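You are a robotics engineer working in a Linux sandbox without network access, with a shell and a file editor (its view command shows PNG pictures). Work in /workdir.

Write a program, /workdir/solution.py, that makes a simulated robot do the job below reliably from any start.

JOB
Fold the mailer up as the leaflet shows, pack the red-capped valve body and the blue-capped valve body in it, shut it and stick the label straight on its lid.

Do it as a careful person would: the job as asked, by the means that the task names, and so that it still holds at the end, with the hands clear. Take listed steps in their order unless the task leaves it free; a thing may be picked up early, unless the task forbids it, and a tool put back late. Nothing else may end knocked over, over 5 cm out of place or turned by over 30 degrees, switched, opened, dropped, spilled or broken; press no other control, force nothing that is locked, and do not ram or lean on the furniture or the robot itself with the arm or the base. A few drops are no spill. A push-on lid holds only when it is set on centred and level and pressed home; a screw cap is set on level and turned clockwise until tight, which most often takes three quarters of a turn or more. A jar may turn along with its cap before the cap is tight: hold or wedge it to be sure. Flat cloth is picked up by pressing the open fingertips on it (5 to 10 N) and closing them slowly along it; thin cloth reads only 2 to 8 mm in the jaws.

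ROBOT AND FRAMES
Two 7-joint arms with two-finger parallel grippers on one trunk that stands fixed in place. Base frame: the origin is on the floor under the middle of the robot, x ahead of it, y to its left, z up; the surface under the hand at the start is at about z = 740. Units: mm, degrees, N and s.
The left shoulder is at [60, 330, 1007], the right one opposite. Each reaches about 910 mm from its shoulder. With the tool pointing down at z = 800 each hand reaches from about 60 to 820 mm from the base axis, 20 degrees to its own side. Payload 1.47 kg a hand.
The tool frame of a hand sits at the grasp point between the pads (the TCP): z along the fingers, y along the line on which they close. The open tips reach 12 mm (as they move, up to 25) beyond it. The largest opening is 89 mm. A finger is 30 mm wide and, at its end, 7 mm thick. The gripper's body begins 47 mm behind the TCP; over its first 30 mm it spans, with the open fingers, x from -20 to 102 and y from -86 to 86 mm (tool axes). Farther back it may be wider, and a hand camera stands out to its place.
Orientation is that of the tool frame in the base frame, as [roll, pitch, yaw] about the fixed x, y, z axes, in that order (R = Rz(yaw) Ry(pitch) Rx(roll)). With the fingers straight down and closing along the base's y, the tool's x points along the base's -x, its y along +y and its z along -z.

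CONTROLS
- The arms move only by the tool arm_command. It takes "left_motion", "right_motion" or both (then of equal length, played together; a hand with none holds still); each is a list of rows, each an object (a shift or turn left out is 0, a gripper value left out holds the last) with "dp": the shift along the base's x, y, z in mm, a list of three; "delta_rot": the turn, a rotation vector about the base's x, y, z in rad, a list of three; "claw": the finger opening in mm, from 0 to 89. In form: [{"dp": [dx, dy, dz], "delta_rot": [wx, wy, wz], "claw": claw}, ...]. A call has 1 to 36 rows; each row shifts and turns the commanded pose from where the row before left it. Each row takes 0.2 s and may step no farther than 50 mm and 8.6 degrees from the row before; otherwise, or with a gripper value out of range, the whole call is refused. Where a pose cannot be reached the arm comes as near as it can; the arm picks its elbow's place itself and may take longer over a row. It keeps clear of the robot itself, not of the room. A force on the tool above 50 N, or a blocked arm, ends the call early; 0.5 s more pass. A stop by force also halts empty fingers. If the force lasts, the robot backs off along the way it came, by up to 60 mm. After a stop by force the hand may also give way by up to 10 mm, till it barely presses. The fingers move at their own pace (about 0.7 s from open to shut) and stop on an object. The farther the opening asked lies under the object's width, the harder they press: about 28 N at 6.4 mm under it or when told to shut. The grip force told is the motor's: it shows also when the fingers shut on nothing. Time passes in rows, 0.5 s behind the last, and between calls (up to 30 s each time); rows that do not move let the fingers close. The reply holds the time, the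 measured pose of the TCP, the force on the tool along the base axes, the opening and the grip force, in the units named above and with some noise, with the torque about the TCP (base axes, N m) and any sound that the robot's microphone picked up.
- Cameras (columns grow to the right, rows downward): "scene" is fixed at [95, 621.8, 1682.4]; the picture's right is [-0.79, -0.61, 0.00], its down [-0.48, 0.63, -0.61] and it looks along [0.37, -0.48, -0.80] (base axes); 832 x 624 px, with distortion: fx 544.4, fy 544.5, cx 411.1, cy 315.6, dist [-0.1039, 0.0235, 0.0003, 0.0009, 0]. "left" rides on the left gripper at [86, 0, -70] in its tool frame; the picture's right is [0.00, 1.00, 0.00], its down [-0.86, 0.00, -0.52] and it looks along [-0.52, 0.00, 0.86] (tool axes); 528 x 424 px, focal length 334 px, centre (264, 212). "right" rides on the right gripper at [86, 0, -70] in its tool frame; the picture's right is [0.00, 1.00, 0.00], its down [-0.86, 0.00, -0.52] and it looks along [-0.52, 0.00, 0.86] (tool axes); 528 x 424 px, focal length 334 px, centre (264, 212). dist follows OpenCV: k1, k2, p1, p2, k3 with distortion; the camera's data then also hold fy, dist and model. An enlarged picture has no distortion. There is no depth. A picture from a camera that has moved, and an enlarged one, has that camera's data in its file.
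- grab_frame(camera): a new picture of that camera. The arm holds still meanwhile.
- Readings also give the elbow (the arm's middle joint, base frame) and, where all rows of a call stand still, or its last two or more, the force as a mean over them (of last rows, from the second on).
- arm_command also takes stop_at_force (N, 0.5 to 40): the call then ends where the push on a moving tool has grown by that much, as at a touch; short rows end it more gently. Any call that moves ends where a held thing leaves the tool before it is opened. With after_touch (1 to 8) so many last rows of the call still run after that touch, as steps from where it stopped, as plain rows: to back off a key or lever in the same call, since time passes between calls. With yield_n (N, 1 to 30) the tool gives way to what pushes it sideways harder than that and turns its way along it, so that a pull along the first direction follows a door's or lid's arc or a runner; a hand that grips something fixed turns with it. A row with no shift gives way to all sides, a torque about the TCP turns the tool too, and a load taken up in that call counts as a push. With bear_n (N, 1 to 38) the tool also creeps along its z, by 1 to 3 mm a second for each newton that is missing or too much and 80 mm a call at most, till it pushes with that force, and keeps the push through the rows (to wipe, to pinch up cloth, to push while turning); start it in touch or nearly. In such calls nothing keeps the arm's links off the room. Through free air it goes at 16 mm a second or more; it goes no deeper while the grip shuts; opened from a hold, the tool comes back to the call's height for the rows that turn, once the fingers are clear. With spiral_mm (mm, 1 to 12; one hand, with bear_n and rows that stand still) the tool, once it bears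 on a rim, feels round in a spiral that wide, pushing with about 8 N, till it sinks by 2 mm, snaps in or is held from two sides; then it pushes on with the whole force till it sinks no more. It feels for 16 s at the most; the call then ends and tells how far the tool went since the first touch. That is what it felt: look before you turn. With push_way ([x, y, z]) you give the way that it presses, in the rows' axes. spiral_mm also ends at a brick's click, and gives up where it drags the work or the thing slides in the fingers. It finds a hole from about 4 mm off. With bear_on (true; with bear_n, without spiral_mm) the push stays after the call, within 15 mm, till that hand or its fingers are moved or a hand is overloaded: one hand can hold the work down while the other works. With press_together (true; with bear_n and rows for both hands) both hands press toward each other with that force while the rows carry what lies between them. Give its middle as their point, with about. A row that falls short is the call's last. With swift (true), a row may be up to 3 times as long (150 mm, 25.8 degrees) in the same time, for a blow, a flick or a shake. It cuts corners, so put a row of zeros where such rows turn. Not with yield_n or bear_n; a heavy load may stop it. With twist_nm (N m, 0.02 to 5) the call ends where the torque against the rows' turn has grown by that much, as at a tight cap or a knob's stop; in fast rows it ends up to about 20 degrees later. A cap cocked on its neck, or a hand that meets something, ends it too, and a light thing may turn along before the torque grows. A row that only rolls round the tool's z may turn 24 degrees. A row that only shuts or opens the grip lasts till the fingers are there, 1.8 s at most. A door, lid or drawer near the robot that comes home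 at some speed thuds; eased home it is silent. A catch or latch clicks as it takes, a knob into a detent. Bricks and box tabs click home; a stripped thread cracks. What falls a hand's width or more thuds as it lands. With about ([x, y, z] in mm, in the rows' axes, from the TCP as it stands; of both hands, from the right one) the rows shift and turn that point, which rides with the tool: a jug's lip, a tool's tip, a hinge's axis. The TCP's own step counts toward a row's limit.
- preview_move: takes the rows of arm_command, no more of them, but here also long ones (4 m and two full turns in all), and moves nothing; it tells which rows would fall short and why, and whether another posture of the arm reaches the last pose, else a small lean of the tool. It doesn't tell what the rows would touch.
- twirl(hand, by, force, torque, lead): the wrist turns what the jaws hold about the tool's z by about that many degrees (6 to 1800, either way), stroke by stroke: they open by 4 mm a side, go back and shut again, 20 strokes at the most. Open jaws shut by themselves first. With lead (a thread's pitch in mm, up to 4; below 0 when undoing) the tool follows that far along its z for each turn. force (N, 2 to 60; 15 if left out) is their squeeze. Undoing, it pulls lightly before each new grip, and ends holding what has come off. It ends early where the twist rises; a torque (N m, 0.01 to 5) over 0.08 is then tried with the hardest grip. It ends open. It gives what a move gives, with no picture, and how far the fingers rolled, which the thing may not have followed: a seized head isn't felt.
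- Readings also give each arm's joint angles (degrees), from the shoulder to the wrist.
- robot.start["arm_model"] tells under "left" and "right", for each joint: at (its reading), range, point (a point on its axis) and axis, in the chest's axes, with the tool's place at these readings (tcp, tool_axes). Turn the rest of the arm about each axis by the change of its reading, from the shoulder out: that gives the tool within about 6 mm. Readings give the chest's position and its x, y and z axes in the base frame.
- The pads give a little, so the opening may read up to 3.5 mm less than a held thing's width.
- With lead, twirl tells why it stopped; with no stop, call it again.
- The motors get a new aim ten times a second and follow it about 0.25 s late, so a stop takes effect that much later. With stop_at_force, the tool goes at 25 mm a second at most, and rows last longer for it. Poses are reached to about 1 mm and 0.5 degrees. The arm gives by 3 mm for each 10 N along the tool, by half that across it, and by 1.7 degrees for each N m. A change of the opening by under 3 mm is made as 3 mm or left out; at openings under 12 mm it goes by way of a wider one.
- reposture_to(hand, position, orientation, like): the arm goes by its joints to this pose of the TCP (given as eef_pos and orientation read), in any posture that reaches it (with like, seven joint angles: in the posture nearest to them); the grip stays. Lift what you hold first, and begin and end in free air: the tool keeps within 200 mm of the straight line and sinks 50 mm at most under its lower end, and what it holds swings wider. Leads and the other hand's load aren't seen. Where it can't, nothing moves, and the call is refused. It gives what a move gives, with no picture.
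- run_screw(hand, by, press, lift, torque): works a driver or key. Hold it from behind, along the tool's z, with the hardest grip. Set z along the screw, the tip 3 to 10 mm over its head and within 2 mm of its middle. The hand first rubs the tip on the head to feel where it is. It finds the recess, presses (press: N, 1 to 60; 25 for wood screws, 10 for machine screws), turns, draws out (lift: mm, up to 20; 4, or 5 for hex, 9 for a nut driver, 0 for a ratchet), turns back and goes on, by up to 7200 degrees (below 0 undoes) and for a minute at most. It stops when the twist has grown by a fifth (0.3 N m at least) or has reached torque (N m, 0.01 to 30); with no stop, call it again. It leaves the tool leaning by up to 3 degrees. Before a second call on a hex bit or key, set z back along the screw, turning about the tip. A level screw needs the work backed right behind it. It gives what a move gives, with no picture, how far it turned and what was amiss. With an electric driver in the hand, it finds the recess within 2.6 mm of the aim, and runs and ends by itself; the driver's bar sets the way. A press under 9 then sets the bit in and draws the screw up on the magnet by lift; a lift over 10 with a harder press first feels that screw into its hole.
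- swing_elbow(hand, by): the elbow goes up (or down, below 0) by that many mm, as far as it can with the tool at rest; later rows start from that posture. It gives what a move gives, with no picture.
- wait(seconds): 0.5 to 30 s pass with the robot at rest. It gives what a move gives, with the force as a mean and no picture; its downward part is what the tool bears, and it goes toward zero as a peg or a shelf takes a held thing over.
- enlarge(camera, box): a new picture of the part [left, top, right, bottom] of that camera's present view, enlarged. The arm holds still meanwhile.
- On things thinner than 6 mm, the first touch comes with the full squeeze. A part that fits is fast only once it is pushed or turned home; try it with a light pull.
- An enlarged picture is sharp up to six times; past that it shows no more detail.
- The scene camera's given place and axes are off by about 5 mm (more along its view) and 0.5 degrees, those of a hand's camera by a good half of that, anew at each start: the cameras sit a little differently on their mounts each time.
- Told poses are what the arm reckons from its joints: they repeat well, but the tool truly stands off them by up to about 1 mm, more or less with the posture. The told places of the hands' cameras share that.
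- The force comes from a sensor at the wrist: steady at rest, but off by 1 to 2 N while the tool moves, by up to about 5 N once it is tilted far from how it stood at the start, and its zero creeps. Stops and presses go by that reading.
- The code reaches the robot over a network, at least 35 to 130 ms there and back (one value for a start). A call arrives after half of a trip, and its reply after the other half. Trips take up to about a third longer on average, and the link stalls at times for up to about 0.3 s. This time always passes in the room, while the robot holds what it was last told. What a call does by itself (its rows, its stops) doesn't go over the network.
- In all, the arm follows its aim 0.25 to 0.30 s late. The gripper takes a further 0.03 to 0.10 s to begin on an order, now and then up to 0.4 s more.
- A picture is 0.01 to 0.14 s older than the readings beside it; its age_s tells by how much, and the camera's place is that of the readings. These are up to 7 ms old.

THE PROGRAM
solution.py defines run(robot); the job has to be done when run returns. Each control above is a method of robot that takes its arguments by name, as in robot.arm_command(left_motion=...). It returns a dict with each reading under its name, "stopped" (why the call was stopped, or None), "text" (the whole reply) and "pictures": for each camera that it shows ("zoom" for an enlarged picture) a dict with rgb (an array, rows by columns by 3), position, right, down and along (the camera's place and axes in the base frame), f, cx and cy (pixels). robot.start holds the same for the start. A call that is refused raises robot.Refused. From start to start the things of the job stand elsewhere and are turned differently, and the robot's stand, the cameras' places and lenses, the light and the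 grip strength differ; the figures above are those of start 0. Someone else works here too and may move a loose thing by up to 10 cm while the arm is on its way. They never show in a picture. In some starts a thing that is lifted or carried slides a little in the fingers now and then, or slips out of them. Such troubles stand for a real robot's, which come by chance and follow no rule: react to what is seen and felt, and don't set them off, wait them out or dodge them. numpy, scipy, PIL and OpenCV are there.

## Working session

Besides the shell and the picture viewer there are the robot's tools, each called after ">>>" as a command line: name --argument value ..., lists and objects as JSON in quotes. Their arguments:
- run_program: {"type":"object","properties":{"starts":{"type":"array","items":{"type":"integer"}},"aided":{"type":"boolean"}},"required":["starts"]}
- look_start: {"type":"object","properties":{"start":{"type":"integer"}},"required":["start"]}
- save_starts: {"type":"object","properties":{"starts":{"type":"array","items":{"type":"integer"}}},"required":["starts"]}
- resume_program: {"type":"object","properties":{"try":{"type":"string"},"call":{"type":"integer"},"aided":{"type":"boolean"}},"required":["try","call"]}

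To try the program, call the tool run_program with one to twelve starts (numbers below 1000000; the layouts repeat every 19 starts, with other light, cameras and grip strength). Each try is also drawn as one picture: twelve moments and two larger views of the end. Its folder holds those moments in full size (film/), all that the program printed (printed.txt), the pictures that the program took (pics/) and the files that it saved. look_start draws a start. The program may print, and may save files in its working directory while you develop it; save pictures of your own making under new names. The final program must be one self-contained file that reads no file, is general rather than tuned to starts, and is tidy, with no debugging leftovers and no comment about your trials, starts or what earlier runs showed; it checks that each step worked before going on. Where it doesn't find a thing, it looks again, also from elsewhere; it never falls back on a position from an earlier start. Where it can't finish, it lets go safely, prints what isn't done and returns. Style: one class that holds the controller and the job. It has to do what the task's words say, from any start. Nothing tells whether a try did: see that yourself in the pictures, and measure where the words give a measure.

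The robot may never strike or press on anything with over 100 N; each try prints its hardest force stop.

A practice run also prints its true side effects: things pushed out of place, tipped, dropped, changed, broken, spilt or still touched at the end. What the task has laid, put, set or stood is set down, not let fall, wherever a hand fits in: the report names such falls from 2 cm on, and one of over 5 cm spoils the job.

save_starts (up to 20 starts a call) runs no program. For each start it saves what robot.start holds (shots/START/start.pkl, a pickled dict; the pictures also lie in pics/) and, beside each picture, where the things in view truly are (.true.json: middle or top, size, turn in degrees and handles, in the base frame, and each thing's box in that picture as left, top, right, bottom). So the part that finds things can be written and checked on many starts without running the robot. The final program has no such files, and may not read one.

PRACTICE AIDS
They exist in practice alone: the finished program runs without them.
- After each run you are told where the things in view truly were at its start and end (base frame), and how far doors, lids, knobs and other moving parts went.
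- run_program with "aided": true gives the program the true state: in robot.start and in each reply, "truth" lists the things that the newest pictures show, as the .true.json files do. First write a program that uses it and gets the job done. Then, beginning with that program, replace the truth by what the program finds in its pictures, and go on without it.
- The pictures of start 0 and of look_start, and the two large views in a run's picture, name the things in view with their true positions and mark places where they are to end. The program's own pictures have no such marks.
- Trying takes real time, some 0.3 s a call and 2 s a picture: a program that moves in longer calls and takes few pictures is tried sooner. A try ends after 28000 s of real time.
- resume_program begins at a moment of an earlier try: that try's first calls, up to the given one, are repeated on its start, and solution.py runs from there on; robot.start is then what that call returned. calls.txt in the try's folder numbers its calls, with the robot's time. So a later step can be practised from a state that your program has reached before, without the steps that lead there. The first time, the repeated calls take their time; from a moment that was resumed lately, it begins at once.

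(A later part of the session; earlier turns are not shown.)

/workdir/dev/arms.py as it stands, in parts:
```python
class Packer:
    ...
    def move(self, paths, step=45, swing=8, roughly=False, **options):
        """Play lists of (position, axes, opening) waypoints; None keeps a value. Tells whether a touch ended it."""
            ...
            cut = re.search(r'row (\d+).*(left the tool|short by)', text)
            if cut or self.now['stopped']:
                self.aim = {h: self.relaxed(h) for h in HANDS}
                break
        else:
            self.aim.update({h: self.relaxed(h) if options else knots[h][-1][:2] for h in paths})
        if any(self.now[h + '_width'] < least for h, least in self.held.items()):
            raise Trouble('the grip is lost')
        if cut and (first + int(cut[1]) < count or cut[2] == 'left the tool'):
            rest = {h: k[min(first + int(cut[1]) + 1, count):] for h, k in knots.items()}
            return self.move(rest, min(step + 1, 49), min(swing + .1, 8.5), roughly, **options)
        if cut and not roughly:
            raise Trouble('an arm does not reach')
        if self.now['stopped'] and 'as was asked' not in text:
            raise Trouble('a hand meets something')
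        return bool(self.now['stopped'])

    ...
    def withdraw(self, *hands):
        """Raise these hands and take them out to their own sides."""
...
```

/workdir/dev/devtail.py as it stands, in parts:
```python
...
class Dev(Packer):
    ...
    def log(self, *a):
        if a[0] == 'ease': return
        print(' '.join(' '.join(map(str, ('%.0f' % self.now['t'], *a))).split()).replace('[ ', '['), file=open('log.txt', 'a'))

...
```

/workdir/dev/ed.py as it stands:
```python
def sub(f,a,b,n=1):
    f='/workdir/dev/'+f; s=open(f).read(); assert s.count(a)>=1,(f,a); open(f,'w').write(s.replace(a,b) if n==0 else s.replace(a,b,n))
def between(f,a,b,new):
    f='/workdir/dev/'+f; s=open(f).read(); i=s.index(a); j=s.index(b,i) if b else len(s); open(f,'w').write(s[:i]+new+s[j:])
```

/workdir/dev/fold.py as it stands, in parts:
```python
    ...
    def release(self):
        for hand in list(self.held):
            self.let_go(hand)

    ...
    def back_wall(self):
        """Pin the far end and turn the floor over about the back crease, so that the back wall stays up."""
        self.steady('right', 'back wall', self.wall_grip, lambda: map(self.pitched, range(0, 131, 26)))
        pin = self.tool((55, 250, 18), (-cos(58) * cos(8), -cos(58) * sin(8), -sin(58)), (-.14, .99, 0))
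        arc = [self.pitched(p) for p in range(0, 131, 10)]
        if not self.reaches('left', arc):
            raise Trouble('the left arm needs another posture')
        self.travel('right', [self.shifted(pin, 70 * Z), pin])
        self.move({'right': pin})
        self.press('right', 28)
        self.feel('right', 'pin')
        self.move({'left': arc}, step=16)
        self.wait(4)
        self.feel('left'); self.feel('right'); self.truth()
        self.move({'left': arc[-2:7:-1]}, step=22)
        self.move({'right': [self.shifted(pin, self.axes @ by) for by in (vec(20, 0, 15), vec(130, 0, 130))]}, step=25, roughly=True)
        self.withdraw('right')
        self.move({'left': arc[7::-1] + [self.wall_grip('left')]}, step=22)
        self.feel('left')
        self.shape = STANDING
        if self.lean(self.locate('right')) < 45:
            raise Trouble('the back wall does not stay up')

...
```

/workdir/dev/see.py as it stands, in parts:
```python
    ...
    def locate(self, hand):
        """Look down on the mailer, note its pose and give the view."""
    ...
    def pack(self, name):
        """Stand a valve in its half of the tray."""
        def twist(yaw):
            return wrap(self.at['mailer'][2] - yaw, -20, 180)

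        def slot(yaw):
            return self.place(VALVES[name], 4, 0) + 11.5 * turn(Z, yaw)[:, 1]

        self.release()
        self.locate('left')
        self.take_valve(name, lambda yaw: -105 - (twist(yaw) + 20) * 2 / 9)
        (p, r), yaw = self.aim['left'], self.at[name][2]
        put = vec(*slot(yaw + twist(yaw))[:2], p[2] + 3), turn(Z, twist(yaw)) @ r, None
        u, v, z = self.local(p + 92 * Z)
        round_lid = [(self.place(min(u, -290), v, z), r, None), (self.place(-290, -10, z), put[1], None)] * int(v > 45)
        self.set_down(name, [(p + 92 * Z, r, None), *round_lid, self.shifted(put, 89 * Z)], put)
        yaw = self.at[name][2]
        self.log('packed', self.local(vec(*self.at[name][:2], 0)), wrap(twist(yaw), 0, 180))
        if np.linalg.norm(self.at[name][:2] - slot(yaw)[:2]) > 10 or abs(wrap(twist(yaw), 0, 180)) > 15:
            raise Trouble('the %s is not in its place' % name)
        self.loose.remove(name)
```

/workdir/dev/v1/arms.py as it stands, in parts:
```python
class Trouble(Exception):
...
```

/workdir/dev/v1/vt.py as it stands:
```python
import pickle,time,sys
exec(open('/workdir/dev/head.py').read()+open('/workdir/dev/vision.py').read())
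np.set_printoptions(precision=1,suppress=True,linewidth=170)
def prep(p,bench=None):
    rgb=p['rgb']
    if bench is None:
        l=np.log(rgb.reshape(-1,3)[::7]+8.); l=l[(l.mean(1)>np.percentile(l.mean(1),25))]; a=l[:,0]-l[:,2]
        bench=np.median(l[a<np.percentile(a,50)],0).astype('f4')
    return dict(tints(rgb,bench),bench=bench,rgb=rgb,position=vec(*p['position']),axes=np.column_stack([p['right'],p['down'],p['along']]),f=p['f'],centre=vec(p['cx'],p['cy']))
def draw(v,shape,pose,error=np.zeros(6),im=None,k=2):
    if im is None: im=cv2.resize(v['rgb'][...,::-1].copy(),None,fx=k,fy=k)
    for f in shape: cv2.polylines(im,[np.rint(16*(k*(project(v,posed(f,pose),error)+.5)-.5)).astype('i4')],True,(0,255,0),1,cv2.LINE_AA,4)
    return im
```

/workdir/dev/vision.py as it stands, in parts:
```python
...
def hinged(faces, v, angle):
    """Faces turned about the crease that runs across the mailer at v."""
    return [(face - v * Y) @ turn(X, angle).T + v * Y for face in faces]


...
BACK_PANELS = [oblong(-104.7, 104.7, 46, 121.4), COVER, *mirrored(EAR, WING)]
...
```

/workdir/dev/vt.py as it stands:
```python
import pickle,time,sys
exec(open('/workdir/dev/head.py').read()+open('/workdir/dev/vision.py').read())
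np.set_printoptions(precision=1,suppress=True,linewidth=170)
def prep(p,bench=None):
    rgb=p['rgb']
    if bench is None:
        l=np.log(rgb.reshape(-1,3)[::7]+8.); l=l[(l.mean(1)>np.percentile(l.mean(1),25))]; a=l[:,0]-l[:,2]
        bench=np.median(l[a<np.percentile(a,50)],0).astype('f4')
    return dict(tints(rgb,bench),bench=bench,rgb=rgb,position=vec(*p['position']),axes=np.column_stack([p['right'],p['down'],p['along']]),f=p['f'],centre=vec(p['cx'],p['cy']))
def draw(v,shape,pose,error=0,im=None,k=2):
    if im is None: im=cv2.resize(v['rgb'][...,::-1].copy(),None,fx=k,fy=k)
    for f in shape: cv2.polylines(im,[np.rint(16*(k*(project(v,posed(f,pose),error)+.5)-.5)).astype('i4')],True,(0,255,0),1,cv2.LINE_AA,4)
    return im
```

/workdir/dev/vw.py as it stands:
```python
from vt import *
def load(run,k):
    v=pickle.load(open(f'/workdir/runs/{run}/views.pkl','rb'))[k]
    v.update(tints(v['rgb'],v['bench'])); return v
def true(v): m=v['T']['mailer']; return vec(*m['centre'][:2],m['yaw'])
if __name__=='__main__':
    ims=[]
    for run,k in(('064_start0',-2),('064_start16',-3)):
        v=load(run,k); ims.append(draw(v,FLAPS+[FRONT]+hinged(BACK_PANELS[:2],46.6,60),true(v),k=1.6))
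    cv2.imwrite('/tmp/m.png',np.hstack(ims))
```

```bash
cd /workdir; dev/pp 'TROUB|RETRY|####|reach|stopped|preview' 150
```

```text
== 065_start0
1 #### 0 finding the things
45 #### 1 raising the front wall
115 #### 2 raising the back wall
134 preview every row is in reach
166 #### 3 folding the right ears
197 #### 4 folding the left ears
242 #### 5 rolling the left side over
286 #### 6 rolling the right side over
350 #### 7 packing the red valve
373 left hand out of reach, approached as far as the arm can: row 26 (row 26: the arm would meet the other arm; short by 16.0 mm and 0
374 left hand out of reach, approached as far as the arm can: row 1 (row 1: the arm would meet the other arm; short by 20.0 mm and 0.0
375 left hand out of reach, approached as far as the arm can: row 1 (row 1: the arm would meet the other arm; short by 20.0 mm and 1.0
375 left hand out of reach, approached as far as the arm can: row 1 (row 1: the arm would meet the other arm; short by 20.0 mm and 1.0
376 left hand out of reach, approached as far as the arm can: row 1 (row 1: the arm would meet the other arm; short by 20.0 mm and 1.0
377 left hand out of reach, approached as far as the arm can: row 1 (row 1: the arm would meet the other arm; short by 20.0 mm and 1.0
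378 left hand out of reach, approached as far as the arm can: row 1 (row 1: the arm would meet the other arm; short by 20.0 mm and 0.0
378 left hand out of reach, approached as far as the arm can: row 1 (row 1: the arm would meet the other arm; short by 20.0 mm and 1.0
379 left hand out of reach, approached as far as the arm can: row 1 (row 1: the arm would meet the other arm; short by 20.0 mm and 1.0
380 left hand out of reach, approached as far as the arm can: row 1 (row 1: the arm would meet the other arm; short by 20.0 mm and 1.0
381 left hand out of reach, approached as far as the arm can: row 1 (row 1: the arm would meet the other arm; short by 20.0 mm and 1.0
382 left hand out of reach, approached as far as the arm can: row 1 (row 1: the arm would meet the other arm; short by 20.0 mm and 1.0
382 left hand out of reach, approached as far as the arm can: row 1 (row 1: the arm would meet the other arm; short by 20.0 mm and 1.0
383 left hand out of reach, approached as far as the arm can: row 1 (row 1: the arm would meet the other arm; short by 20.0 mm and 1.0
384 left hand out of reach, approached as far as the arm can: row 1 (row 1: the arm would meet the other arm; short by 20.0 mm and 1.0
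385 left hand out of reach, approached as far as the arm can: row 1 (row 1: the arm would meet the other arm; short by 39.0 mm and 1.0
386 left hand out of reach, approached as far as the arm can: row 1 (row 1: the arm would meet the other arm; short by 29.0 mm and 1.0
386 left hand out of reach, approached as far as the arm can: row 1 (row 1: the arm would meet the other arm; short by 29.0 mm and 1.0
387 left hand out of reach, approached as far as the arm can: row 1 (row 1: the arm would meet the other arm; short by 29.0 mm and 1.0
388 left hand out of reach, approached as far as the arm can: row 1 (row 1: the arm would meet the other arm; short by 29.0 mm and 1.0
389 left hand out of reach, approached as far as the arm can: row 1 (row 1: the arm would meet the other arm; short by 29.0 mm and 1.0
390 left hand out of reach, approached as far as the arm can: row 1 (row 1: the arm would meet the other arm; short by 29.0 mm and 1.0
390 left hand out of reach, approached as far as the arm can: row 1 (row 1: the arm would meet the other arm; short by 29.0 mm and 1.0
391 left hand out of reach, approached as far as the arm can: row 1 (row 1: the arm would meet the other arm; short by 29.0 mm and 1.0
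392 left hand out of reach, approached as far as the arm can: row 1 (row 1: the arm would meet the other arm; short by 29.0 mm and 1.0
393 left hand out of reach, approached as far as the arm can: row 1 (row 1: the arm would meet the other arm; short by 29.0 mm and 1.0
393 left hand out of reach, approached as far as the arm can: row 1 (row 1: the arm would meet the other arm; short by 29.0 mm and 1.0
394 left hand out of reach, approached as far as the arm can: row 1 (row 1: the arm would meet the other arm; short by 29.0 mm and 1.0
395 left hand out of reach, approached as far as the arm can: row 1 (row 1: the arm would meet the other arm; short by 29.0 mm and 1.0
396 left hand out of reach, approached as far as the arm can: row 1 (row 1: the arm would meet the other arm; short by 30.0 mm and 1.0
397 left hand out of reach, approached as far as the arm can: row 1 (row 1: the arm would meet the other arm; short by 29.0 mm and 1.0
397 left hand out of reach, approached as far as the arm can: row 1 (row 1: the arm would meet the other arm; short by 29.0 mm and 1.0
398 left hand out of reach, approached as far as the arm can: row 1 (row 1: the arm would meet the other arm; short by 29.0 mm and 1.0
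399 left hand out of reach, approached as far as the arm can: row 1 (row 1: the arm would meet the other arm; short by 29.0 mm and 1.0
400 left hand out of reach, approached as far as the arm can: row 1 (row 1: the arm would meet the other arm; short by 30.0 mm and 1.0
400 left hand out of reach, approached as far as the arm can: row 1 (row 1: the arm would meet the other arm; short by 30.0 mm and 1.0
401 left hand out of reach, approached as far as the arm can: row 1 (row 1: the arm would meet the other arm; short by 30.0 mm and 1.0
402 left hand out of reach, approached as far as the arm can: row 1 (row 1: the arm would meet the other arm; short by 29.0 mm and 1.0
403 left hand out of reach, approached as far as the arm can: row 1 (row 1: the arm would meet the other arm; short by 29.0 mm and 1.0
404 left hand out of reach, approached as far as the arm can: row 1 (row 1: the arm would meet the other arm; short by 29.0 mm and 1.0
404 left hand out of reach, approached as far as the arm can: row 1 (row 1: the arm would meet the other arm; short by 29.0 mm and 1.0
405 left hand out of reach, approached as far as the arm can: row 1 (row 1: the arm would meet the other arm; short by 30.0 mm and 1.0
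406 left hand out of reach, approached as far as the arm can: row 1 (row 1: the arm would meet the other arm; short by 30.0 mm and 1.0
407 left hand out of reach, approached as far as the arm can: row 1 (row 1: the arm would meet the other arm; short by 29.0 mm and 1.0
408 left hand out of reach, approached as far as the arm can: row 1 (row 1: the arm would meet the other arm; short by 29.0 mm and 1.0
408 left hand out of reach, approached as far as the arm can: row 1 (row 1: the arm would meet the other arm; short by 29.0 mm and 1.0
409 left hand out of reach, approached as far as the arm can: row 1 (row 1: the arm would meet the other arm; short by 30.0 mm and 1.0
410 left hand out of reach, approached as far as the arm can: row 1 (row 1: the arm would meet the other arm; short by 29.0 mm and 1.0
411 left hand out of reach, approached as far as the arm can: row 1 (row 1: the arm would meet the other arm; short by 29.0 mm and 1.0
412 left hand out of reach, approached as far as the arm can: row 1 (row 1: the arm would meet the other arm; short by 30.0 mm and 1.0
412 left hand out of reach, approached as far as the arm can: row 1 (row 1: the arm would meet the other arm; short by 30.0 mm and 1.0
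413 left hand out of reach, approached as far as the arm can: row 1 (row 1: the arm would meet the other arm; short by 29.0 mm and 1.0
414 left hand out of reach, approached as far as the arm can: row 1 (row 1: the arm would meet the other arm; short by 29.0 mm and 1.0
415 left hand out of reach, approached as far as the arm can: row 1 (row 1: the arm would meet the other arm; short by 30.0 mm and 1.0
415 left hand out of reach, approached as far as the arm can: row 1 (row 1: the arm would meet the other arm; short by 29.0 mm and 1.0
416 left hand out of reach, approached as far as the arm can: row 1 (row 1: the arm would meet the other arm; short by 30.0 mm and 1.0
417 left hand out of reach, approached as far as the arm can: row 1 (row 1: the arm would meet the other arm; short by 30.0 mm and 1.0
418 left hand out of reach, approached as far as the arm can: row 1 (row 1: the arm would meet the other arm; short by 30.0 mm and 1.0
419 left hand out of reach, approached as far as the arm can: row 1 (row 1: the arm would meet the other arm; short by 29.0 mm and 1.0
419 left hand out of reach, approached as far as the arm can: row 1 (row 1: the arm would meet the other arm; short by 30.0 mm and 1.0
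420 left hand out of reach, approached as far as the arm can: row 1 (row 1: the arm would meet the other arm; short by 29.0 mm and 1.0
421 left hand out of reach, approached as far as the arm can: row 1 (row 1: the arm would meet the other arm; short by 29.0 mm and 1.0
422 left hand out of reach, approached as far as the arm can: row 1 (row 1: the arm would meet the other arm; short by 30.0 mm and 1.0
422 left hand out of reach, approached as far as the arm can: row 1 (row 1: the arm would meet the other arm; short by 29.0 mm and 1.0
423 left hand out of reach, approached as far as the arm can: row 1 (row 1: the arm would meet the other arm; short by 29.0 mm and 1.0
424 left hand out of reach, approached as far as the arm can: row 1 (row 1: the arm would meet the other arm; short by 29.0 mm and 1.0
425 left hand out of reach, approached as far as the arm can: row 1 (row 1: the arm would meet the other arm; short by 29.0 mm and 1.0
426 left hand out of reach, approached as far as the arm can: row 1 (row 1: the arm would meet the other arm; short by 29.0 mm and 1.0
426 left hand out of reach, approached as far as the arm can: row 1 (row 1: the arm would meet the other arm; short by 29.0 mm and 1.0
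427 left hand out of reach, approached as far as the arm can: row 1 (row 1: the arm would meet the other arm; short by 29.0 mm and 1.0
428 left hand out of reach, approached as far as the arm can: row 1 (row 1: the arm would meet the other arm; short by 29.0 mm and 1.0
429 left hand out of reach, approached as far as the arm can: row 1 (row 1: the arm would meet the other arm; short by 29.0 mm and 1.0
430 left hand out of reach, approached as far as the arm can: row 1 (row 1: the arm would meet the other arm; short by 29.0 mm and 1.0
430 left hand out of reach, approached as far as the arm can: row 1 (row 1: the arm would meet the other arm; short by 29.0 mm and 1.0
431 left hand out of reach, approached as far as the arm can: row 1 (row 1: the arm would meet the other arm; short by 29.0 mm and 1.0
432 left hand out of reach, approached as far as the arm can: row 1 (row 1: the arm would meet the other arm; short by 29.0 mm and 1.0
433 left hand out of reach, approached as far as the arm can: row 1 (row 1: the arm would meet the other arm; short by 29.0 mm and 1.0
434 left hand out of reach, approached as far as the arm can: row 1 (row 1: the arm would meet the other arm; short by 29.0 mm and 1.0
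434 left hand out of reach, approached as far as the arm can: row 1 (row 1: the arm would meet the other arm; short by 29.0 mm and 1.0
435 left hand out of reach, approached as far as the arm can: row 1 (row 1: the arm would meet the other arm; short by 29.0 mm and 1.0
436 left hand out of reach, approached as far as the arm can: row 1 (row 1: the arm would meet the other arm; short by 29.0 mm and 1.0
437 left hand out of reach, approached as far as the arm can: row 1 (row 1: the arm would meet the other arm; short by 29.0 mm and 1.0
437 left hand out of reach, approached as far as the arm can: row 1 (row 1: the arm would meet the other arm; short by 29.0 mm and 1.0
438 left hand out of reach, approached as far as the arm can: row 1 (row 1: the arm would meet the other arm; short by 29.0 mm and 1.0
439 left hand out of reach, approached as far as the arm can: row 1 (row 1: the arm would meet the other arm; short by 29.0 mm and 1.0
440 left hand out of reach, approached as far as the arm can: row 1 (row 1: the arm would meet the other arm; short by 29.0 mm and 1.0
441 left hand out of reach, approached as far as the arm can: row 1 (row 1: the arm would meet the other arm; short by 29.0 mm and 1.0
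441 left hand out of reach, approached as far as the arm can: row 1 (row 1: the arm would meet the other arm; short by 29.0 mm and 1.0
442 left hand out of reach, approached as far as the arm can: row 1 (row 1: the arm would meet the other arm; short by 29.0 mm and 1.0
443 left hand out of reach, approached as far as the arm can: row 1 (row 1: the arm would meet the other arm; short by 29.0 mm and 1.0
444 left hand out of reach, approached as far as the arm can: row 1 (row 1: the arm would meet the other arm; short by 29.0 mm and 1.0
444 left hand out of reach, approached as far as the arm can: row 1 (row 1: the arm would meet the other arm; short by 29.0 mm and 1.0
445 left hand out of reach, approached as far as the arm can: row 1 (row 1: the arm would meet the other arm; short by 29.0 mm and 1.0
446 left hand out of reach, approached as far as the arm can: row 1 (row 1: the arm would meet the other arm; short by 29.0 mm and 1.0
447 left hand out of reach, approached as far as the arm can: row 1 (row 1: the arm would meet the other arm; short by 29.0 mm and 1.0
448 left hand out of reach, approached as far as the arm can: row 1 (row 1: the arm would meet the other arm; short by 29.0 mm and 1.0
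448 left hand out of reach, approached as far as the arm can: row 1 (row 1: the arm would meet the other arm; short by 29.0 mm and 1.0
449 left hand out of reach, approached as far as the arm can: row 1 (row 1: the arm would meet the other arm; short by 29.0 mm and 1.0
450 left hand out of reach, approached as far as the arm can: row 1 (row 1: the arm would meet the other arm; short by 29.0 mm and 1.0
451 left hand out of reach, approached as far as the arm can: row 1 (row 1: the arm would meet the other arm; short by 29.0 mm and 1.0
452 left hand out of reach, approached as far as the arm can: row 1 (row 1: the arm would meet the other arm; short by 29.0 mm and 1.0
452 left hand out of reach, approached as far as the arm can: row 1 (row 1: the arm would meet the other arm; short by 29.0 mm and 1.0
453 left hand out of reach, approached as far as the arm can: row 1 (row 1: the arm would meet the other arm; short by 29.0 mm and 1.0
454 left hand out of reach, approached as far as the arm can: row 1 (row 1: the arm would meet the other arm; short by 29.0 mm and 1.0
455 left hand out of reach, approached as far as the arm can: row 1 (row 1: the arm would meet the other arm; short by 29.0 mm and 1.0
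456 left hand out of reach, approached as far as the arm can: row 1 (row 1: the arm would meet the other arm; short by 29.0 mm and 1.0
456 left hand out of reach, approached as far as the arm can: row 1 (row 1: the arm would meet the other arm; short by 29.0 mm and 1.0
457 left hand out of reach, approached as far as the arm can: row 1 (row 1: the arm would meet the other arm; short by 29.0 mm and 1.0
458 left hand out of reach, approached as far as the arm can: row 1 (row 1: the arm would meet the other arm; short by 29.0 mm and 1.0
< truncated lines 121-1891 >
...the other arm; short by 30.0 mm and 1.0
1149 left hand out of reach, approached as far as the arm can: row 1 (row 1: the arm would meet the other arm; short by 30.0 mm and 1.0
1150 left hand out of reach, approached as far as the arm can: row 1 (row 1: the arm would meet the other arm; short by 30.0 mm and 1.0
1151 left hand out of reach, approached as far as the arm can: row 1 (row 1: the arm would meet the other arm; short by 30.0 mm and 1.0
1152 left hand out of reach, approached as far as the arm can: row 1 (row 1: the arm would meet the other arm; short by 30.0 mm and 1.0
1152 left hand out of reach, approached as far as the arm can: row 1 (row 1: the arm would meet the other arm; short by 30.0 mm and 1.0
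1153 left hand out of reach, approached as far as the arm can: row 1 (row 1: the arm would meet the other arm; short by 30.0 mm and 1.0
1154 left hand out of reach, approached as far as the arm can: row 1 (row 1: the arm would meet the other arm; short by 30.0 mm and 1.0
1155 left hand out of reach, approached as far as the arm can: row 1 (row 1: the arm would meet the other arm; short by 30.0 mm and 1.0
1156 left hand out of reach, approached as far as the arm can: row 1 (row 1: the arm would meet the other arm; short by 30.0 mm and 1.0
1157 left hand out of reach, approached as far as the arm can: row 1 (row 1: the arm would meet the other arm; short by 30.0 mm and 1.0
1157 left hand out of reach, approached as far as the arm can: row 1 (row 1: the arm would meet the other arm; short by 30.0 mm and 1.0
1158 left hand out of reach, approached as far as the arm can: row 1 (row 1: the arm would meet the other arm; short by 30.0 mm and 1.0
1159 left hand out of reach, approached as far as the arm can: row 1 (row 1: the arm would meet the other arm; short by 30.0 mm and 1.0
1160 left hand out of reach, approached as far as the arm can: row 1 (row 1: the arm would meet the other arm; short by 30.0 mm and 1.0
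1161 left hand out of reach, approached as far as the arm can: row 1 (row 1: the arm would meet the other arm; short by 30.0 mm and 1.0
1162 left hand out of reach, approached as far as the arm can: row 1 (row 1: the arm would meet the other arm; short by 30.0 mm and 1.0
1162 left hand out of reach, approached as far as the arm can: row 1 (row 1: the arm would meet the other arm; short by 30.0 mm and 1.0
1163 left hand out of reach, approached as far as the arm can: row 1 (row 1: the arm would meet the other arm; short by 30.0 mm and 1.0
1164 left hand out of reach, approached as far as the arm can: row 1 (row 1: the arm would meet the other arm; short by 30.0 mm and 1.0
1165 left hand out of reach, approached as far as the arm can: row 1 (row 1: the arm would meet the other arm; short by 30.0 mm and 1.0
1166 left hand out of reach, approached as far as the arm can: row 1 (row 1: the arm would meet the other arm; short by 30.0 mm and 1.0
1167 left hand out of reach, approached as far as the arm can: row 1 (row 1: the arm would meet the other arm; short by 30.0 mm and 1.0
1167 left hand out of reach, approached as far as the arm can: row 1 (row 1: the arm would meet the other arm; short by 30.0 mm and 1.0
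1168 left hand out of reach, approached as far as the arm can: row 1 (row 1: the arm would meet the other arm; short by 30.0 mm and 1.0
1169 left hand out of reach, approached as far as the arm can: row 1 (row 1: the arm would meet the other arm; short by 30.0 mm and 1.0
1170 left hand out of reach, approached as far as the arm can: row 1 (row 1: the arm would meet the other arm; short by 30.0 mm and 1.0
1171 left hand out of reach, approached as far as the arm can: row 1 (row 1: the arm would meet the other arm; short by 30.0 mm and 1.0
1172 left hand out of reach, approached as far as the arm can: row 1 (row 1: the arm would meet the other arm; short by 30.0 mm and 1.0
1172 left hand out of reach, approached as far as the arm can: row 1 (row 1: the arm would meet the other arm; short by 30.0 mm and 1.0
1173 left hand out of reach, approached as far as the arm can: row 1 (row 1: the arm would meet the other arm; short by 30.0 mm and 1.0
1174 left hand out of reach, approached as far as the arm can: row 1 (row 1: the arm would meet the other arm; short by 30.0 mm and 1.0
1175 left hand out of reach, approached as far as the arm can: row 1 (row 1: the arm would meet the other arm; short by 30.0 mm and 1.0
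1176 left hand out of reach, approached as far as the arm can: row 1 (row 1: the arm would meet the other arm; short by 30.0 mm and 1.0
1177 left hand out of reach, approached as far as the arm can: row 1 (row 1: the arm would meet the other arm; short by 30.0 mm and 1.0
1178 left hand out of reach, approached as far as the arm can: row 1 (row 1: the arm would meet the other arm; short by 30.0 mm and 1.0
1178 left hand out of reach, approached as far as the arm can: row 1 (row 1: the arm would meet the other arm; short by 30.0 mm and 1.0
1179 left hand out of reach, approached as far as the arm can: row 1 (row 1: the arm would meet the other arm; short by 30.0 mm and 1.0
1180 left hand out of reach, approached as far as the arm can: row 1 (row 1: the arm would meet the other arm; short by 30.0 mm and 1.0
1181 left hand out of reach, approached as far as the arm can: row 1 (row 1: the arm would meet the other arm; short by 30.0 mm and 1.0
1182 left hand out of reach, approached as far as the arm can: row 1 (row 1: the arm would meet the other arm; short by 30.0 mm and 1.0
1182 left hand out of reach, approached as far as the arm can: row 1 (row 1: the arm would meet the other arm; short by 30.0 mm and 1.0
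1183 left hand out of reach, approached as far as the arm can: row 1 (row 1: the arm would meet the other arm; short by 30.0 mm and 1.0
1184 left hand out of reach, approached as far as the arm can: row 1 (row 1: the arm would meet the other arm; short by 30.0 mm and 1.0
1185 left hand out of reach, approached as far as the arm can: row 1 (row 1: the arm would meet the other arm; short by 30.0 mm and 1.0
1186 left hand out of reach, approached as far as the arm can: row 1 (row 1: the arm would meet the other arm; short by 30.0 mm and 1.0
1187 left hand out of reach, approached as far as the arm can: row 1 (row 1: the arm would meet the other arm; short by 30.0 mm and 1.0
1188 left hand out of reach, approached as far as the arm can: row 1 (row 1: the arm would meet the other arm; short by 30.0 mm and 1.0
1188 left hand out of reach, approached as far as the arm can: row 1 (row 1: the arm would meet the other arm; short by 30.0 mm and 1.0
1189 left hand out of reach, approached as far as the arm can: row 1 (row 1: the arm would meet the other arm; short by 30.0 mm and 1.0
1190 left hand out of reach, approached as far as the arm can: row 1 (row 1: the arm would meet the other arm; short by 30.0 mm and 1.0
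1191 left hand out of reach, approached as far as the arm can: row 1 (row 1: the arm would meet the other arm; short by 30.0 mm and 1.0
1192 left hand out of reach, approached as far as the arm can: row 1 (row 1: the arm would meet the other arm; short by 30.0 mm and 1.0
1192 left hand out of reach, approached as far as the arm can: row 1 (row 1: the arm would meet the other arm; short by 30.0 mm and 1.0
1193 left hand out of reach, approached as far as the arm can: row 1 (row 1: the arm would meet the other arm; short by 30.0 mm and 1.0
1194 left hand out of reach, approached as far as the arm can: row 1 (row 1: the arm would meet the other arm; short by 30.0 mm and 1.0
1195 left hand out of reach, approached as far as the arm can: row 1 (row 1: the arm would meet the other arm; short by 30.0 mm and 1.0
1196 left hand out of reach, approached as far as the arm can: row 1 (row 1: the arm would meet the other arm; short by 30.0 mm and 1.0
1197 left hand out of reach, approached as far as the arm can: row 1 (row 1: the arm would meet the other arm; short by 30.0 mm and 1.0
1198 left hand out of reach, approached as far as the arm can: row 1 (row 1: the arm would meet the other arm; short by 30.0 mm and 1.0
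1198 left hand out of reach, approached as far as the arm can: row 1 (row 1: the arm would meet the other arm; short by 30.0 mm and 1.0
1199 left hand out of reach, approached as far as the arm can: row 1 (row 1: the arm would meet the other arm; short by 30.0 mm and 1.0
1200 left hand out of reach, approached as far as the arm can: row 1 (row 1: the arm would meet the other arm; short by 30.0 mm and 1.0
1201 left hand out of reach, approached as far as the arm can: row 1 (row 1: the arm would meet the other arm; short by 30.0 mm and 1.0
1202 left hand out of reach, approached as far as the arm can: row 1 (row 1: the arm would meet the other arm; short by 30.0 mm and 1.0
1202 left hand out of reach, approached as far as the arm can: row 1 (row 1: the arm would meet the other arm; short by 30.0 mm and 1.0
1203 left hand out of reach, approached as far as the arm can: row 1 (row 1: the arm would meet the other arm; short by 30.0 mm and 1.0
1204 left hand out of reach, approached as far as the arm can: row 1 (row 1: the arm would meet the other arm; short by 30.0 mm and 1.0
1205 left hand out of reach, approached as far as the arm can: row 1 (row 1: the arm would meet the other arm; short by 30.0 mm and 1.0
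1206 left hand out of reach, approached as far as the arm can: row 1 (row 1: the arm would meet the other arm; short by 30.0 mm and 1.0
1207 left hand out of reach, approached as far as the arm can: row 1 (row 1: the arm would meet the other arm; short by 30.0 mm and 1.0
1208 left hand out of reach, approached as far as the arm can: row 1 (row 1: the arm would meet the other arm; short by 30.0 mm and 1.0
1208 left hand out of reach, approached as far as the arm can: row 1 (row 1: the arm would meet the other arm; short by 30.0 mm and 1.0
1209 left hand out of reach, approached as far as the arm can: row 1 (row 1: the arm would meet the other arm; short by 30.0 mm and 1.0
1210 left hand out of reach, approached as far as the arm can: row 1 (row 1: the arm would meet the other arm; short by 30.0 mm and 1.0
1211 left hand out of reach, approached as far as the arm can: row 1 (row 1: the arm would meet the other arm; short by 30.0 mm and 1.0
1212 left hand out of reach, approached as far as the arm can: row 1 (row 1: the arm would meet the other arm; short by 30.0 mm and 1.0
1213 left hand out of reach, approached as far as the arm can: row 1 (row 1: the arm would meet the other arm; short by 30.0 mm and 1.0
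1213 left hand out of reach, approached as far as the arm can: row 1 (row 1: the arm would meet the other arm; short by 30.0 mm and 1.0
1214 left hand out of reach, approached as far as the arm can: row 1 (row 1: the arm would meet the other arm; short by 30.0 mm and 1.0
1215 left hand out of reach, approached as far as the arm can: row 1 (row 1: the arm would meet the other arm; short by 30.0 mm and 1.0
1216 left hand out of reach, approached as far as the arm can: row 1 (row 1: the arm would meet the other arm; short by 30.0 mm and 1.0
1217 left hand out of reach, approached as far as the arm can: row 1 (row 1: the arm would meet the other arm; short by 30.0 mm and 1.0
1218 left hand out of reach, approached as far as the arm can: row 1 (row 1: the arm would meet the other arm; short by 30.0 mm and 1.0
1218 left hand out of reach, approached as far as the arm can: row 1 (row 1: the arm would meet the other arm; short by 30.0 mm and 1.0
1219 left hand out of reach, approached as far as the arm can: row 1 (row 1: the arm would meet the other arm; short by 30.0 mm and 1.0
1220 left hand out of reach, approached as far as the arm can: row 1 (row 1: the arm would meet the other arm; short by 30.0 mm and 1.0
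1221 left hand out of reach, approached as far as the arm can: row 1 (row 1: the arm would meet the other arm; short by 30.0 mm and 1.0
1222 left hand out of reach, approached as far as the arm can: row 1 (row 1: the arm would meet the other arm; short by 30.0 mm and 1.0
1223 left hand out of reach, approached as far as the arm can: row 1 (row 1: the arm would meet the other arm; short by 30.0 mm and 1.0
1223 left hand out of reach, approached as far as the arm can: row 1 (row 1: the arm would meet the other arm; short by 30.0 mm and 1.0
1224 left hand out of reach, approached as far as the arm can: row 1 (row 1: the arm would meet the other arm; short by 30.0 mm and 1.0
1225 left hand out of reach, approached as far as the arm can: row 1 (row 1: the arm would meet the other arm; short by 30.0 mm and 1.0
1226 left hand out of reach, approached as far as the arm can: row 1 (row 1: the arm would meet the other arm; short by 30.0 mm and 1.0
1227 left hand out of reach, approached as far as the arm can: row 1 (row 1: the arm would meet the other arm; short by 30.0 mm and 1.0
1228 left hand out of reach, approached as far as the arm can: row 1 (row 1: the arm would meet the other arm; short by 30.0 mm and 1.0
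1228 left hand out of reach, approached as far as the arm can: row 1 (row 1: the arm would meet the other arm; short by 30.0 mm and 1.0
1229 left hand out of reach, approached as far as the arm can: row 1 (row 1: the arm would meet the other arm; short by 30.0 mm and 1.0
1230 left hand out of reach, approached as far as the arm can: row 1 (row 1: the arm would meet the other arm; short by 30.0 mm and 1.0
1231 left hand out of reach, approached as far as the arm can: row 1 (row 1: the arm would meet the other arm; short by 30.0 mm and 1.0
1232 left hand out of reach, approached as far as the arm can: row 1 (row 1: the arm would meet the other arm; short by 30.0 mm and 1.0
1233 left hand out of reach, approached as far as the arm can: row 1 (row 1: the arm would meet the other arm; short by 30.0 mm and 1.0
1233 left hand out of reach, approached as far as the arm can: row 1 (row 1: the arm would meet the other arm; short by 30.0 mm and 1.0
1234 left hand out of reach, approached as far as the arm can: row 1 (row 1: the arm would meet the other arm; short by 30.0 mm and 1.0
1235 left hand out of reach, approached as far as the arm can: row 1 (row 1: the arm would meet the other arm; short by 30.0 mm and 1.0
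1236 left hand out of reach, approached as far as the arm can: row 1 (row 1: the arm would meet the other arm; short by 30.0 mm and 1.0
1237 left hand out of reach, approached as far as the arm can: row 1 (row 1: the arm would meet the other arm; short by 30.0 mm and 1.0
1238 left hand out of reach, approached as far as the arm can: row 1 (row 1: the arm would meet the other arm; short by 30.0 mm and 1.0
1238 left hand out of reach, approached as far as the arm can: row 1 (row 1: the arm would meet the other arm; short by 30.0 mm and 1.0
1240 left hand out of reach, approached as far as the arm can: row 5 (row 5: the arm would meet the other arm; short by 11.0 mm and 0.0
1240 TROUBLE packing the red valve RuntimeError('an arm does not reach')
```

```bash
cd /workdir/dev; cat > pp <<'E'
#!/bin/bash
# log.txt of the newest run (or run $4); $1 = grep pattern, $2 = width, $3 = start
cd /workdir/runs; n=${4:-$(ls | tail -1 | cut -d_ -f1)}; for d in $(ls -d ${n}_start${3:-*} | sort -V); do echo "== $d"; grep -E "${1:-.}" $d/log.txt | cut -c1-${2:-130} | head -${N:-70}; done
E
cat > ps <<'E'
#!/bin/bash
# steps $2..$3 of start $1 in the newest run (or run $4)
cd /workdir/runs; n=${4:-$(ls | tail -1 | cut -d_ -f1)}; awk -v a=$2 -v b=${3:-$2} '$2=="####"{k=$3} k>=a&&k<=b' ${n}_start$1/log.txt | cut -c1-${W:-125} | head -${N:-110}
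E
chmod +x ps; python3 - <<'E'
from ed import *
between('arms.py',"        if cut and (first","        if self.now['stopped'] and 'as was",'''        if cut and cut[2] == 'left the tool':
            rest = {h: k[min(first + int(cut[1]), count):] for h, k in knots.items()}
            return self.move(rest, min(step + 1, 49), min(swing + .1, 8.5), roughly, **options)
        if cut and not roughly:
            raise Trouble('an arm does not reach')
        if cut and any(path[1:] for path in paths.values()):
            return self.move({h: path[1:] or path for h, path in paths.items()}, step, swing, roughly)
''')
sub('see.py',"        self.release()\n        self.locate('left')\n","        self.withdraw('right')\n        self.release()\n        self.locate('left')\n")
E
N=100 ./ps 0 2 6; grep "lean\|match" ../runs/065_start1/log.txt | tail -3
```

```text
115 #### 2 raising the back wall
120 match [428.9 -17.9 -91.4] 0.78 was [428.7 -17.5 -91.4] true [429. -19. -91.]
120 place back wall [355. 0. -100.] room 42.0
128 pinch l [-58.3 -50.6 50.7] F [0.2 0.7 7.6] w 3.3
134 match [356. -1.6 -99.6] 0.76 was [355. 0. -100.] true [356. 0. -100.]
134 grip off [-1.7 -0.8 0. ]
134 preview every row is in reach
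142 pin r [52.5 245.2 2.8] F [8.8 -6.5 29.2] w 0.0
153 l [-61.6 136.8 112.3] F [0.5 1.5 8.8] w 3.3
153 r [51.7 246.1 2.6] F [7.7 -5.3 29.9] w 0.0
153 430,-12,779/-100/128 bw=128 fw=3
162 l [-59.7 -45.7 51.1] F [-0.1 -1.1 4. ] w 3.3
164 match [357.4 -3.7 -98.6] 0.49 was [356. -1.6 -99.6] true [359. -3. -99.]
164 lean 60 60.0 0.3
166 #### 3 folding the right ears
168 place sides [430. 38.6 -96. ] room 46.0
172 match [428.9 39.1 -96.3] 0.47 was [430. 38.6 -96. ] true [430. 40. -97.]
172 grip off [-2. 0.2 0. ]
180 r [130.7 -0.3 16.1] F [2.5 -1.2 0.4] w 40.0
180 ears 434,42,742/-95/0 bw=61 fw=89 rfe=50
184 r [130.9 1.3 16.6] F [1.3 1. 0.7] w 40.0
184 ears 429,40,741/-97/0 bw=83 fw=89 rbe=61 rfe=20
186 r [134.5 1.3 18.1] F [1.3 -1.1 -1.6] w 44.0
186 ears 431,40,742/-96/0 bw=72 fw=89 rbe=59 rfe=51
189 r [79.7 1.2 22. ] F [0.7 0.1 0.6] w 36.3
189 ears 432,42,741/-96/0 bw=64 fw=89 rbe=132 rfe=150
196 ears done 431,40,741/-97/0 bw=59 fw=89 rbe=76 rfe=87
197 #### 4 folding the left ears
200 match [429.7 39.4 -96.2] 0.46 was [428.9 39.1 -96.3] true [431. 40. -97.]
200 place sides [429.7 39.4 -96.2] room 46.0
207 pinch r [60.1 -46.3 46. ] F [0.2 -0.2 2. ] w 3.3
216 match [429.6 41.4 -96.6] 0.46 was [429.7 39.4 -96.2] true [430. 40. -96.]
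216 grip off [2.3 0.9 0. ]
224 l [-130.6 -0.6 16.8] F [-2.9 -1.1 -0.2] w 39.6
224 ears 432,38,742/-97/0 bw=60 fw=89 lfe=52 rbe=76 rfe=87
229 l [-130.3 1.2 16.9] F [-2. 0.2 0. ] w 39.6
229 ears 429,40,742/-96/0 bw=82 fw=90 lbe=60 lfe=21 rbe=76 rfe=87
232 l [-134.2 1.6 18.5] F [-2. -1.4 -0.4] w 44.0
232 ears 430,40,742/-97/0 bw=74 fw=90 lbe=56 lfe=52 rbe=76 rfe=87
234 l [-79.9 1.5 22.2] F [-0.9 -1.1 0.4] w 36.3
234 ears 431,40,742/-97/1 bw=63 fw=89 lbe=134 lfe=148 rbe=76 rfe=87
241 ears done 430,41,742/-96/0 bw=61 fw=89 lbe=78 lfe=86 rbe=76 rfe=87
242 #### 5 rolling the left side over
244 place sides [429.6 41.4 -96.6] room 45.0
247 match [428.9 41.4 -96.6] 0.46 was [429.6 41.4 -96.6] true [430. 41. -96.]
247 grip off [2.2 1.5 0. ]
255 r [104.5 -44.8 66.5] F [-1.1 0.1 2.6] w 3.3
262 l [-66.8 -10.5 65. ] F [5.9 -2.3 19.2] w 0.0
262 r [62.1 -45.3 46.4] F [-2.8 1.6 -1. ] w 2.9
267 sprung 430,41,742/-96/0 bw=62 fw=90 liw=18 lwt=56 rbe=76 rfe=87 row=18
277 l [-105.5 0. 78.3] F [-0.7 -1.1 -1. ] w 79.6
277 over 429,40,742/-96/0 bw=62 fw=90 lbe=78 liw=22 low=69 lwt=76 rbe=76 rfe=87 row=18
279 l [-82.8 3.9 43.4] F [-0.5 -0.2 -0.2] w 54.3
279 over 429,40,741/-96/0 bw=62 fw=90 liw=30 lwt=98 rbe=76 rfe=87 row=18
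282 False l [-105.3 3.8 31.5] F [3.7 -0.5 -0.8] w 9.7
282 squeeze 430,42,742/-96/0 bw=62 fw=90 liw=109 lwt=71 rbe=76 rfe=87 row=18
284 heard: click
284 rolled 429,40,742/-96/0 bw=62 fw=90 liw=99 lwt=80 rbe=76 rfe=87 row=18
285 seated 429,40,742/-96/0 bw=62 fw=90 liw=99 lwt=80 rbe=76 rfe=87 row=18
286 #### 6 rolling the right side over
291 match [429.5 41.9 -95.9] 0.43 was [428.9 41.4 -96.6] true [429. 41. -96.]
291 place sides [429.5 41.9 -95.9] room 44.0
298 pinch l [-60.1 -47.1 45.1] F [-0.4 -1. -0.1] w 3.3
308 match [430. 37.8 -95.9] 0.37 was [429.5 41.9 -95.9] true [430. 40. -96.]
308 grip off [-4.1 -0.8 0. ]
318 l [-105.1 -47.6 64.8] F [-0.4 -1.4 4.7] w 2.9
325 r [65.7 -10.6 65.2] F [-4.4 -1.4 13.1] w 0.0
325 l [-64.3 -46.7 45.5] F [1. -0.2 0.9] w 2.9
330 sprung 429,40,742/-96/0 bw=62 fw=90 liw=99 lwt=80 riw=17 rwt=56
341 r [106.8 -0.4 78.3] F [-0.2 -0.3 -0.4] w 80.1
341 over 429,40,742/-96/0 fw=90 liw=99 lwt=80 rbe=76 rfe=87 riw=22 row=66 rwt=78
343 r [83.6 3.3 43.2] F [-0.4 0.6 0.2] w 55.2
343 over 429,40,742/-96/0 fw=90 liw=99 lwt=80 riw=31 rwt=98
346 False r [104.8 3.7 31.9] F [-3.8 -0.1 0.6] w 9.7
346 squeeze 429,39,742/-96/0 fw=90 liw=99 lwt=80 riw=110 rwt=70
348 heard: click
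348 rolled 429,40,742/-96/0 fw=90 liw=99 lwt=80 riw=99 rwt=80
349 seated 429,40,742/-96/0 fw=90 liw=99 lwt=80 riw=99 rwt=80
142 match [449.9 -10.7 -85.6] 0.7 was [450. -12. -85.] true [449. -11. -86.]
176 match [452.1 -11.3 -85.1] 0.46 was [449.9 -10.7 -85.6] true [453. -12. -85.]
176 lean 12 60.1 0.2
```

```bash
cd /workdir; cat > /tmp/a.py <<'E'
from vw import *
ims=[]
v=load('065_start1',-1); t=true(v)
im=draw(v,hinged(BACK_PANELS,46.6,60),t,k=1.3); im=draw(v,hinged(BACK_PANELS[:2],46.6,12),t,im=im,k=1.3); ims.append(im)
V=pickle.load(open('runs/065_start0/views.pkl','rb'))
for k,w in enumerate(V):
    if 305<w['t']<310 or 355<w['t']<360:
        v=load('065_start0',k); ims.append(draw(v,v['shape'],true(v),k=1.3)); print(k,w['t'])
cv2.imwrite('/tmp/m.png',np.hstack(ims[:3]))
E
dev/g /tmp/a.py; grep -v "out of reach" runs/065_start0/log.txt | tail -22 | cut -c1-140
```

```text
22 308.1
23 357.1
308 match [430. 37.8 -95.9] 0.37 was [429.5 41.9 -95.9] true [430. 40. -96.]
308 grip off [-4.1 -0.8 0. ]
318 l [-105.1 -47.6 64.8] F [-0.4 -1.4 4.7] w 2.9
325 r [65.7 -10.6 65.2] F [-4.4 -1.4 13.1] w 0.0
325 l [-64.3 -46.7 45.5] F [1. -0.2 0.9] w 2.9
330 sprung 429,40,742/-96/0 bw=62 fw=90 liw=99 lwt=80 riw=17 rwt=56
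341 r [106.8 -0.4 78.3] F [-0.2 -0.3 -0.4] w 80.1
341 over 429,40,742/-96/0 fw=90 liw=99 lwt=80 rbe=76 rfe=87 riw=22 row=66 rwt=78
343 r [83.6 3.3 43.2] F [-0.4 0.6 0.2] w 55.2
343 over 429,40,742/-96/0 fw=90 liw=99 lwt=80 riw=31 rwt=98
346 False r [104.8 3.7 31.9] F [-3.8 -0.1 0.6] w 9.7
346 squeeze 429,39,742/-96/0 fw=90 liw=99 lwt=80 riw=110 rwt=70
348 heard: click
348 rolled 429,40,742/-96/0 fw=90 liw=99 lwt=80 riw=99 rwt=80
349 seated 429,40,742/-96/0 fw=90 liw=99 lwt=80 riw=99 rwt=80
350 #### 7 packing the red valve
357 match [429.4 41.8 -96. ] 0.5 was [430. 37.8 -95.9] true [429. 40. -96.]
363 spot red valve [531.8 412. 119.9] 0.67 true [533. 411.2 120. ]
364 spot red valve [531.7 410.2 119.7] 0.47 true [533. 411.2 120. ]
367 red valve l [-376.7 63.7 33.3] F [-0.1 0.1 -0.2] w 30.8
1148 TROUBLE packing the red valve RuntimeError('an arm does not reach')
1148 429,40,741/-96/0 bw=62 fw=90 lwt=80 riw=99 rwt=80
```

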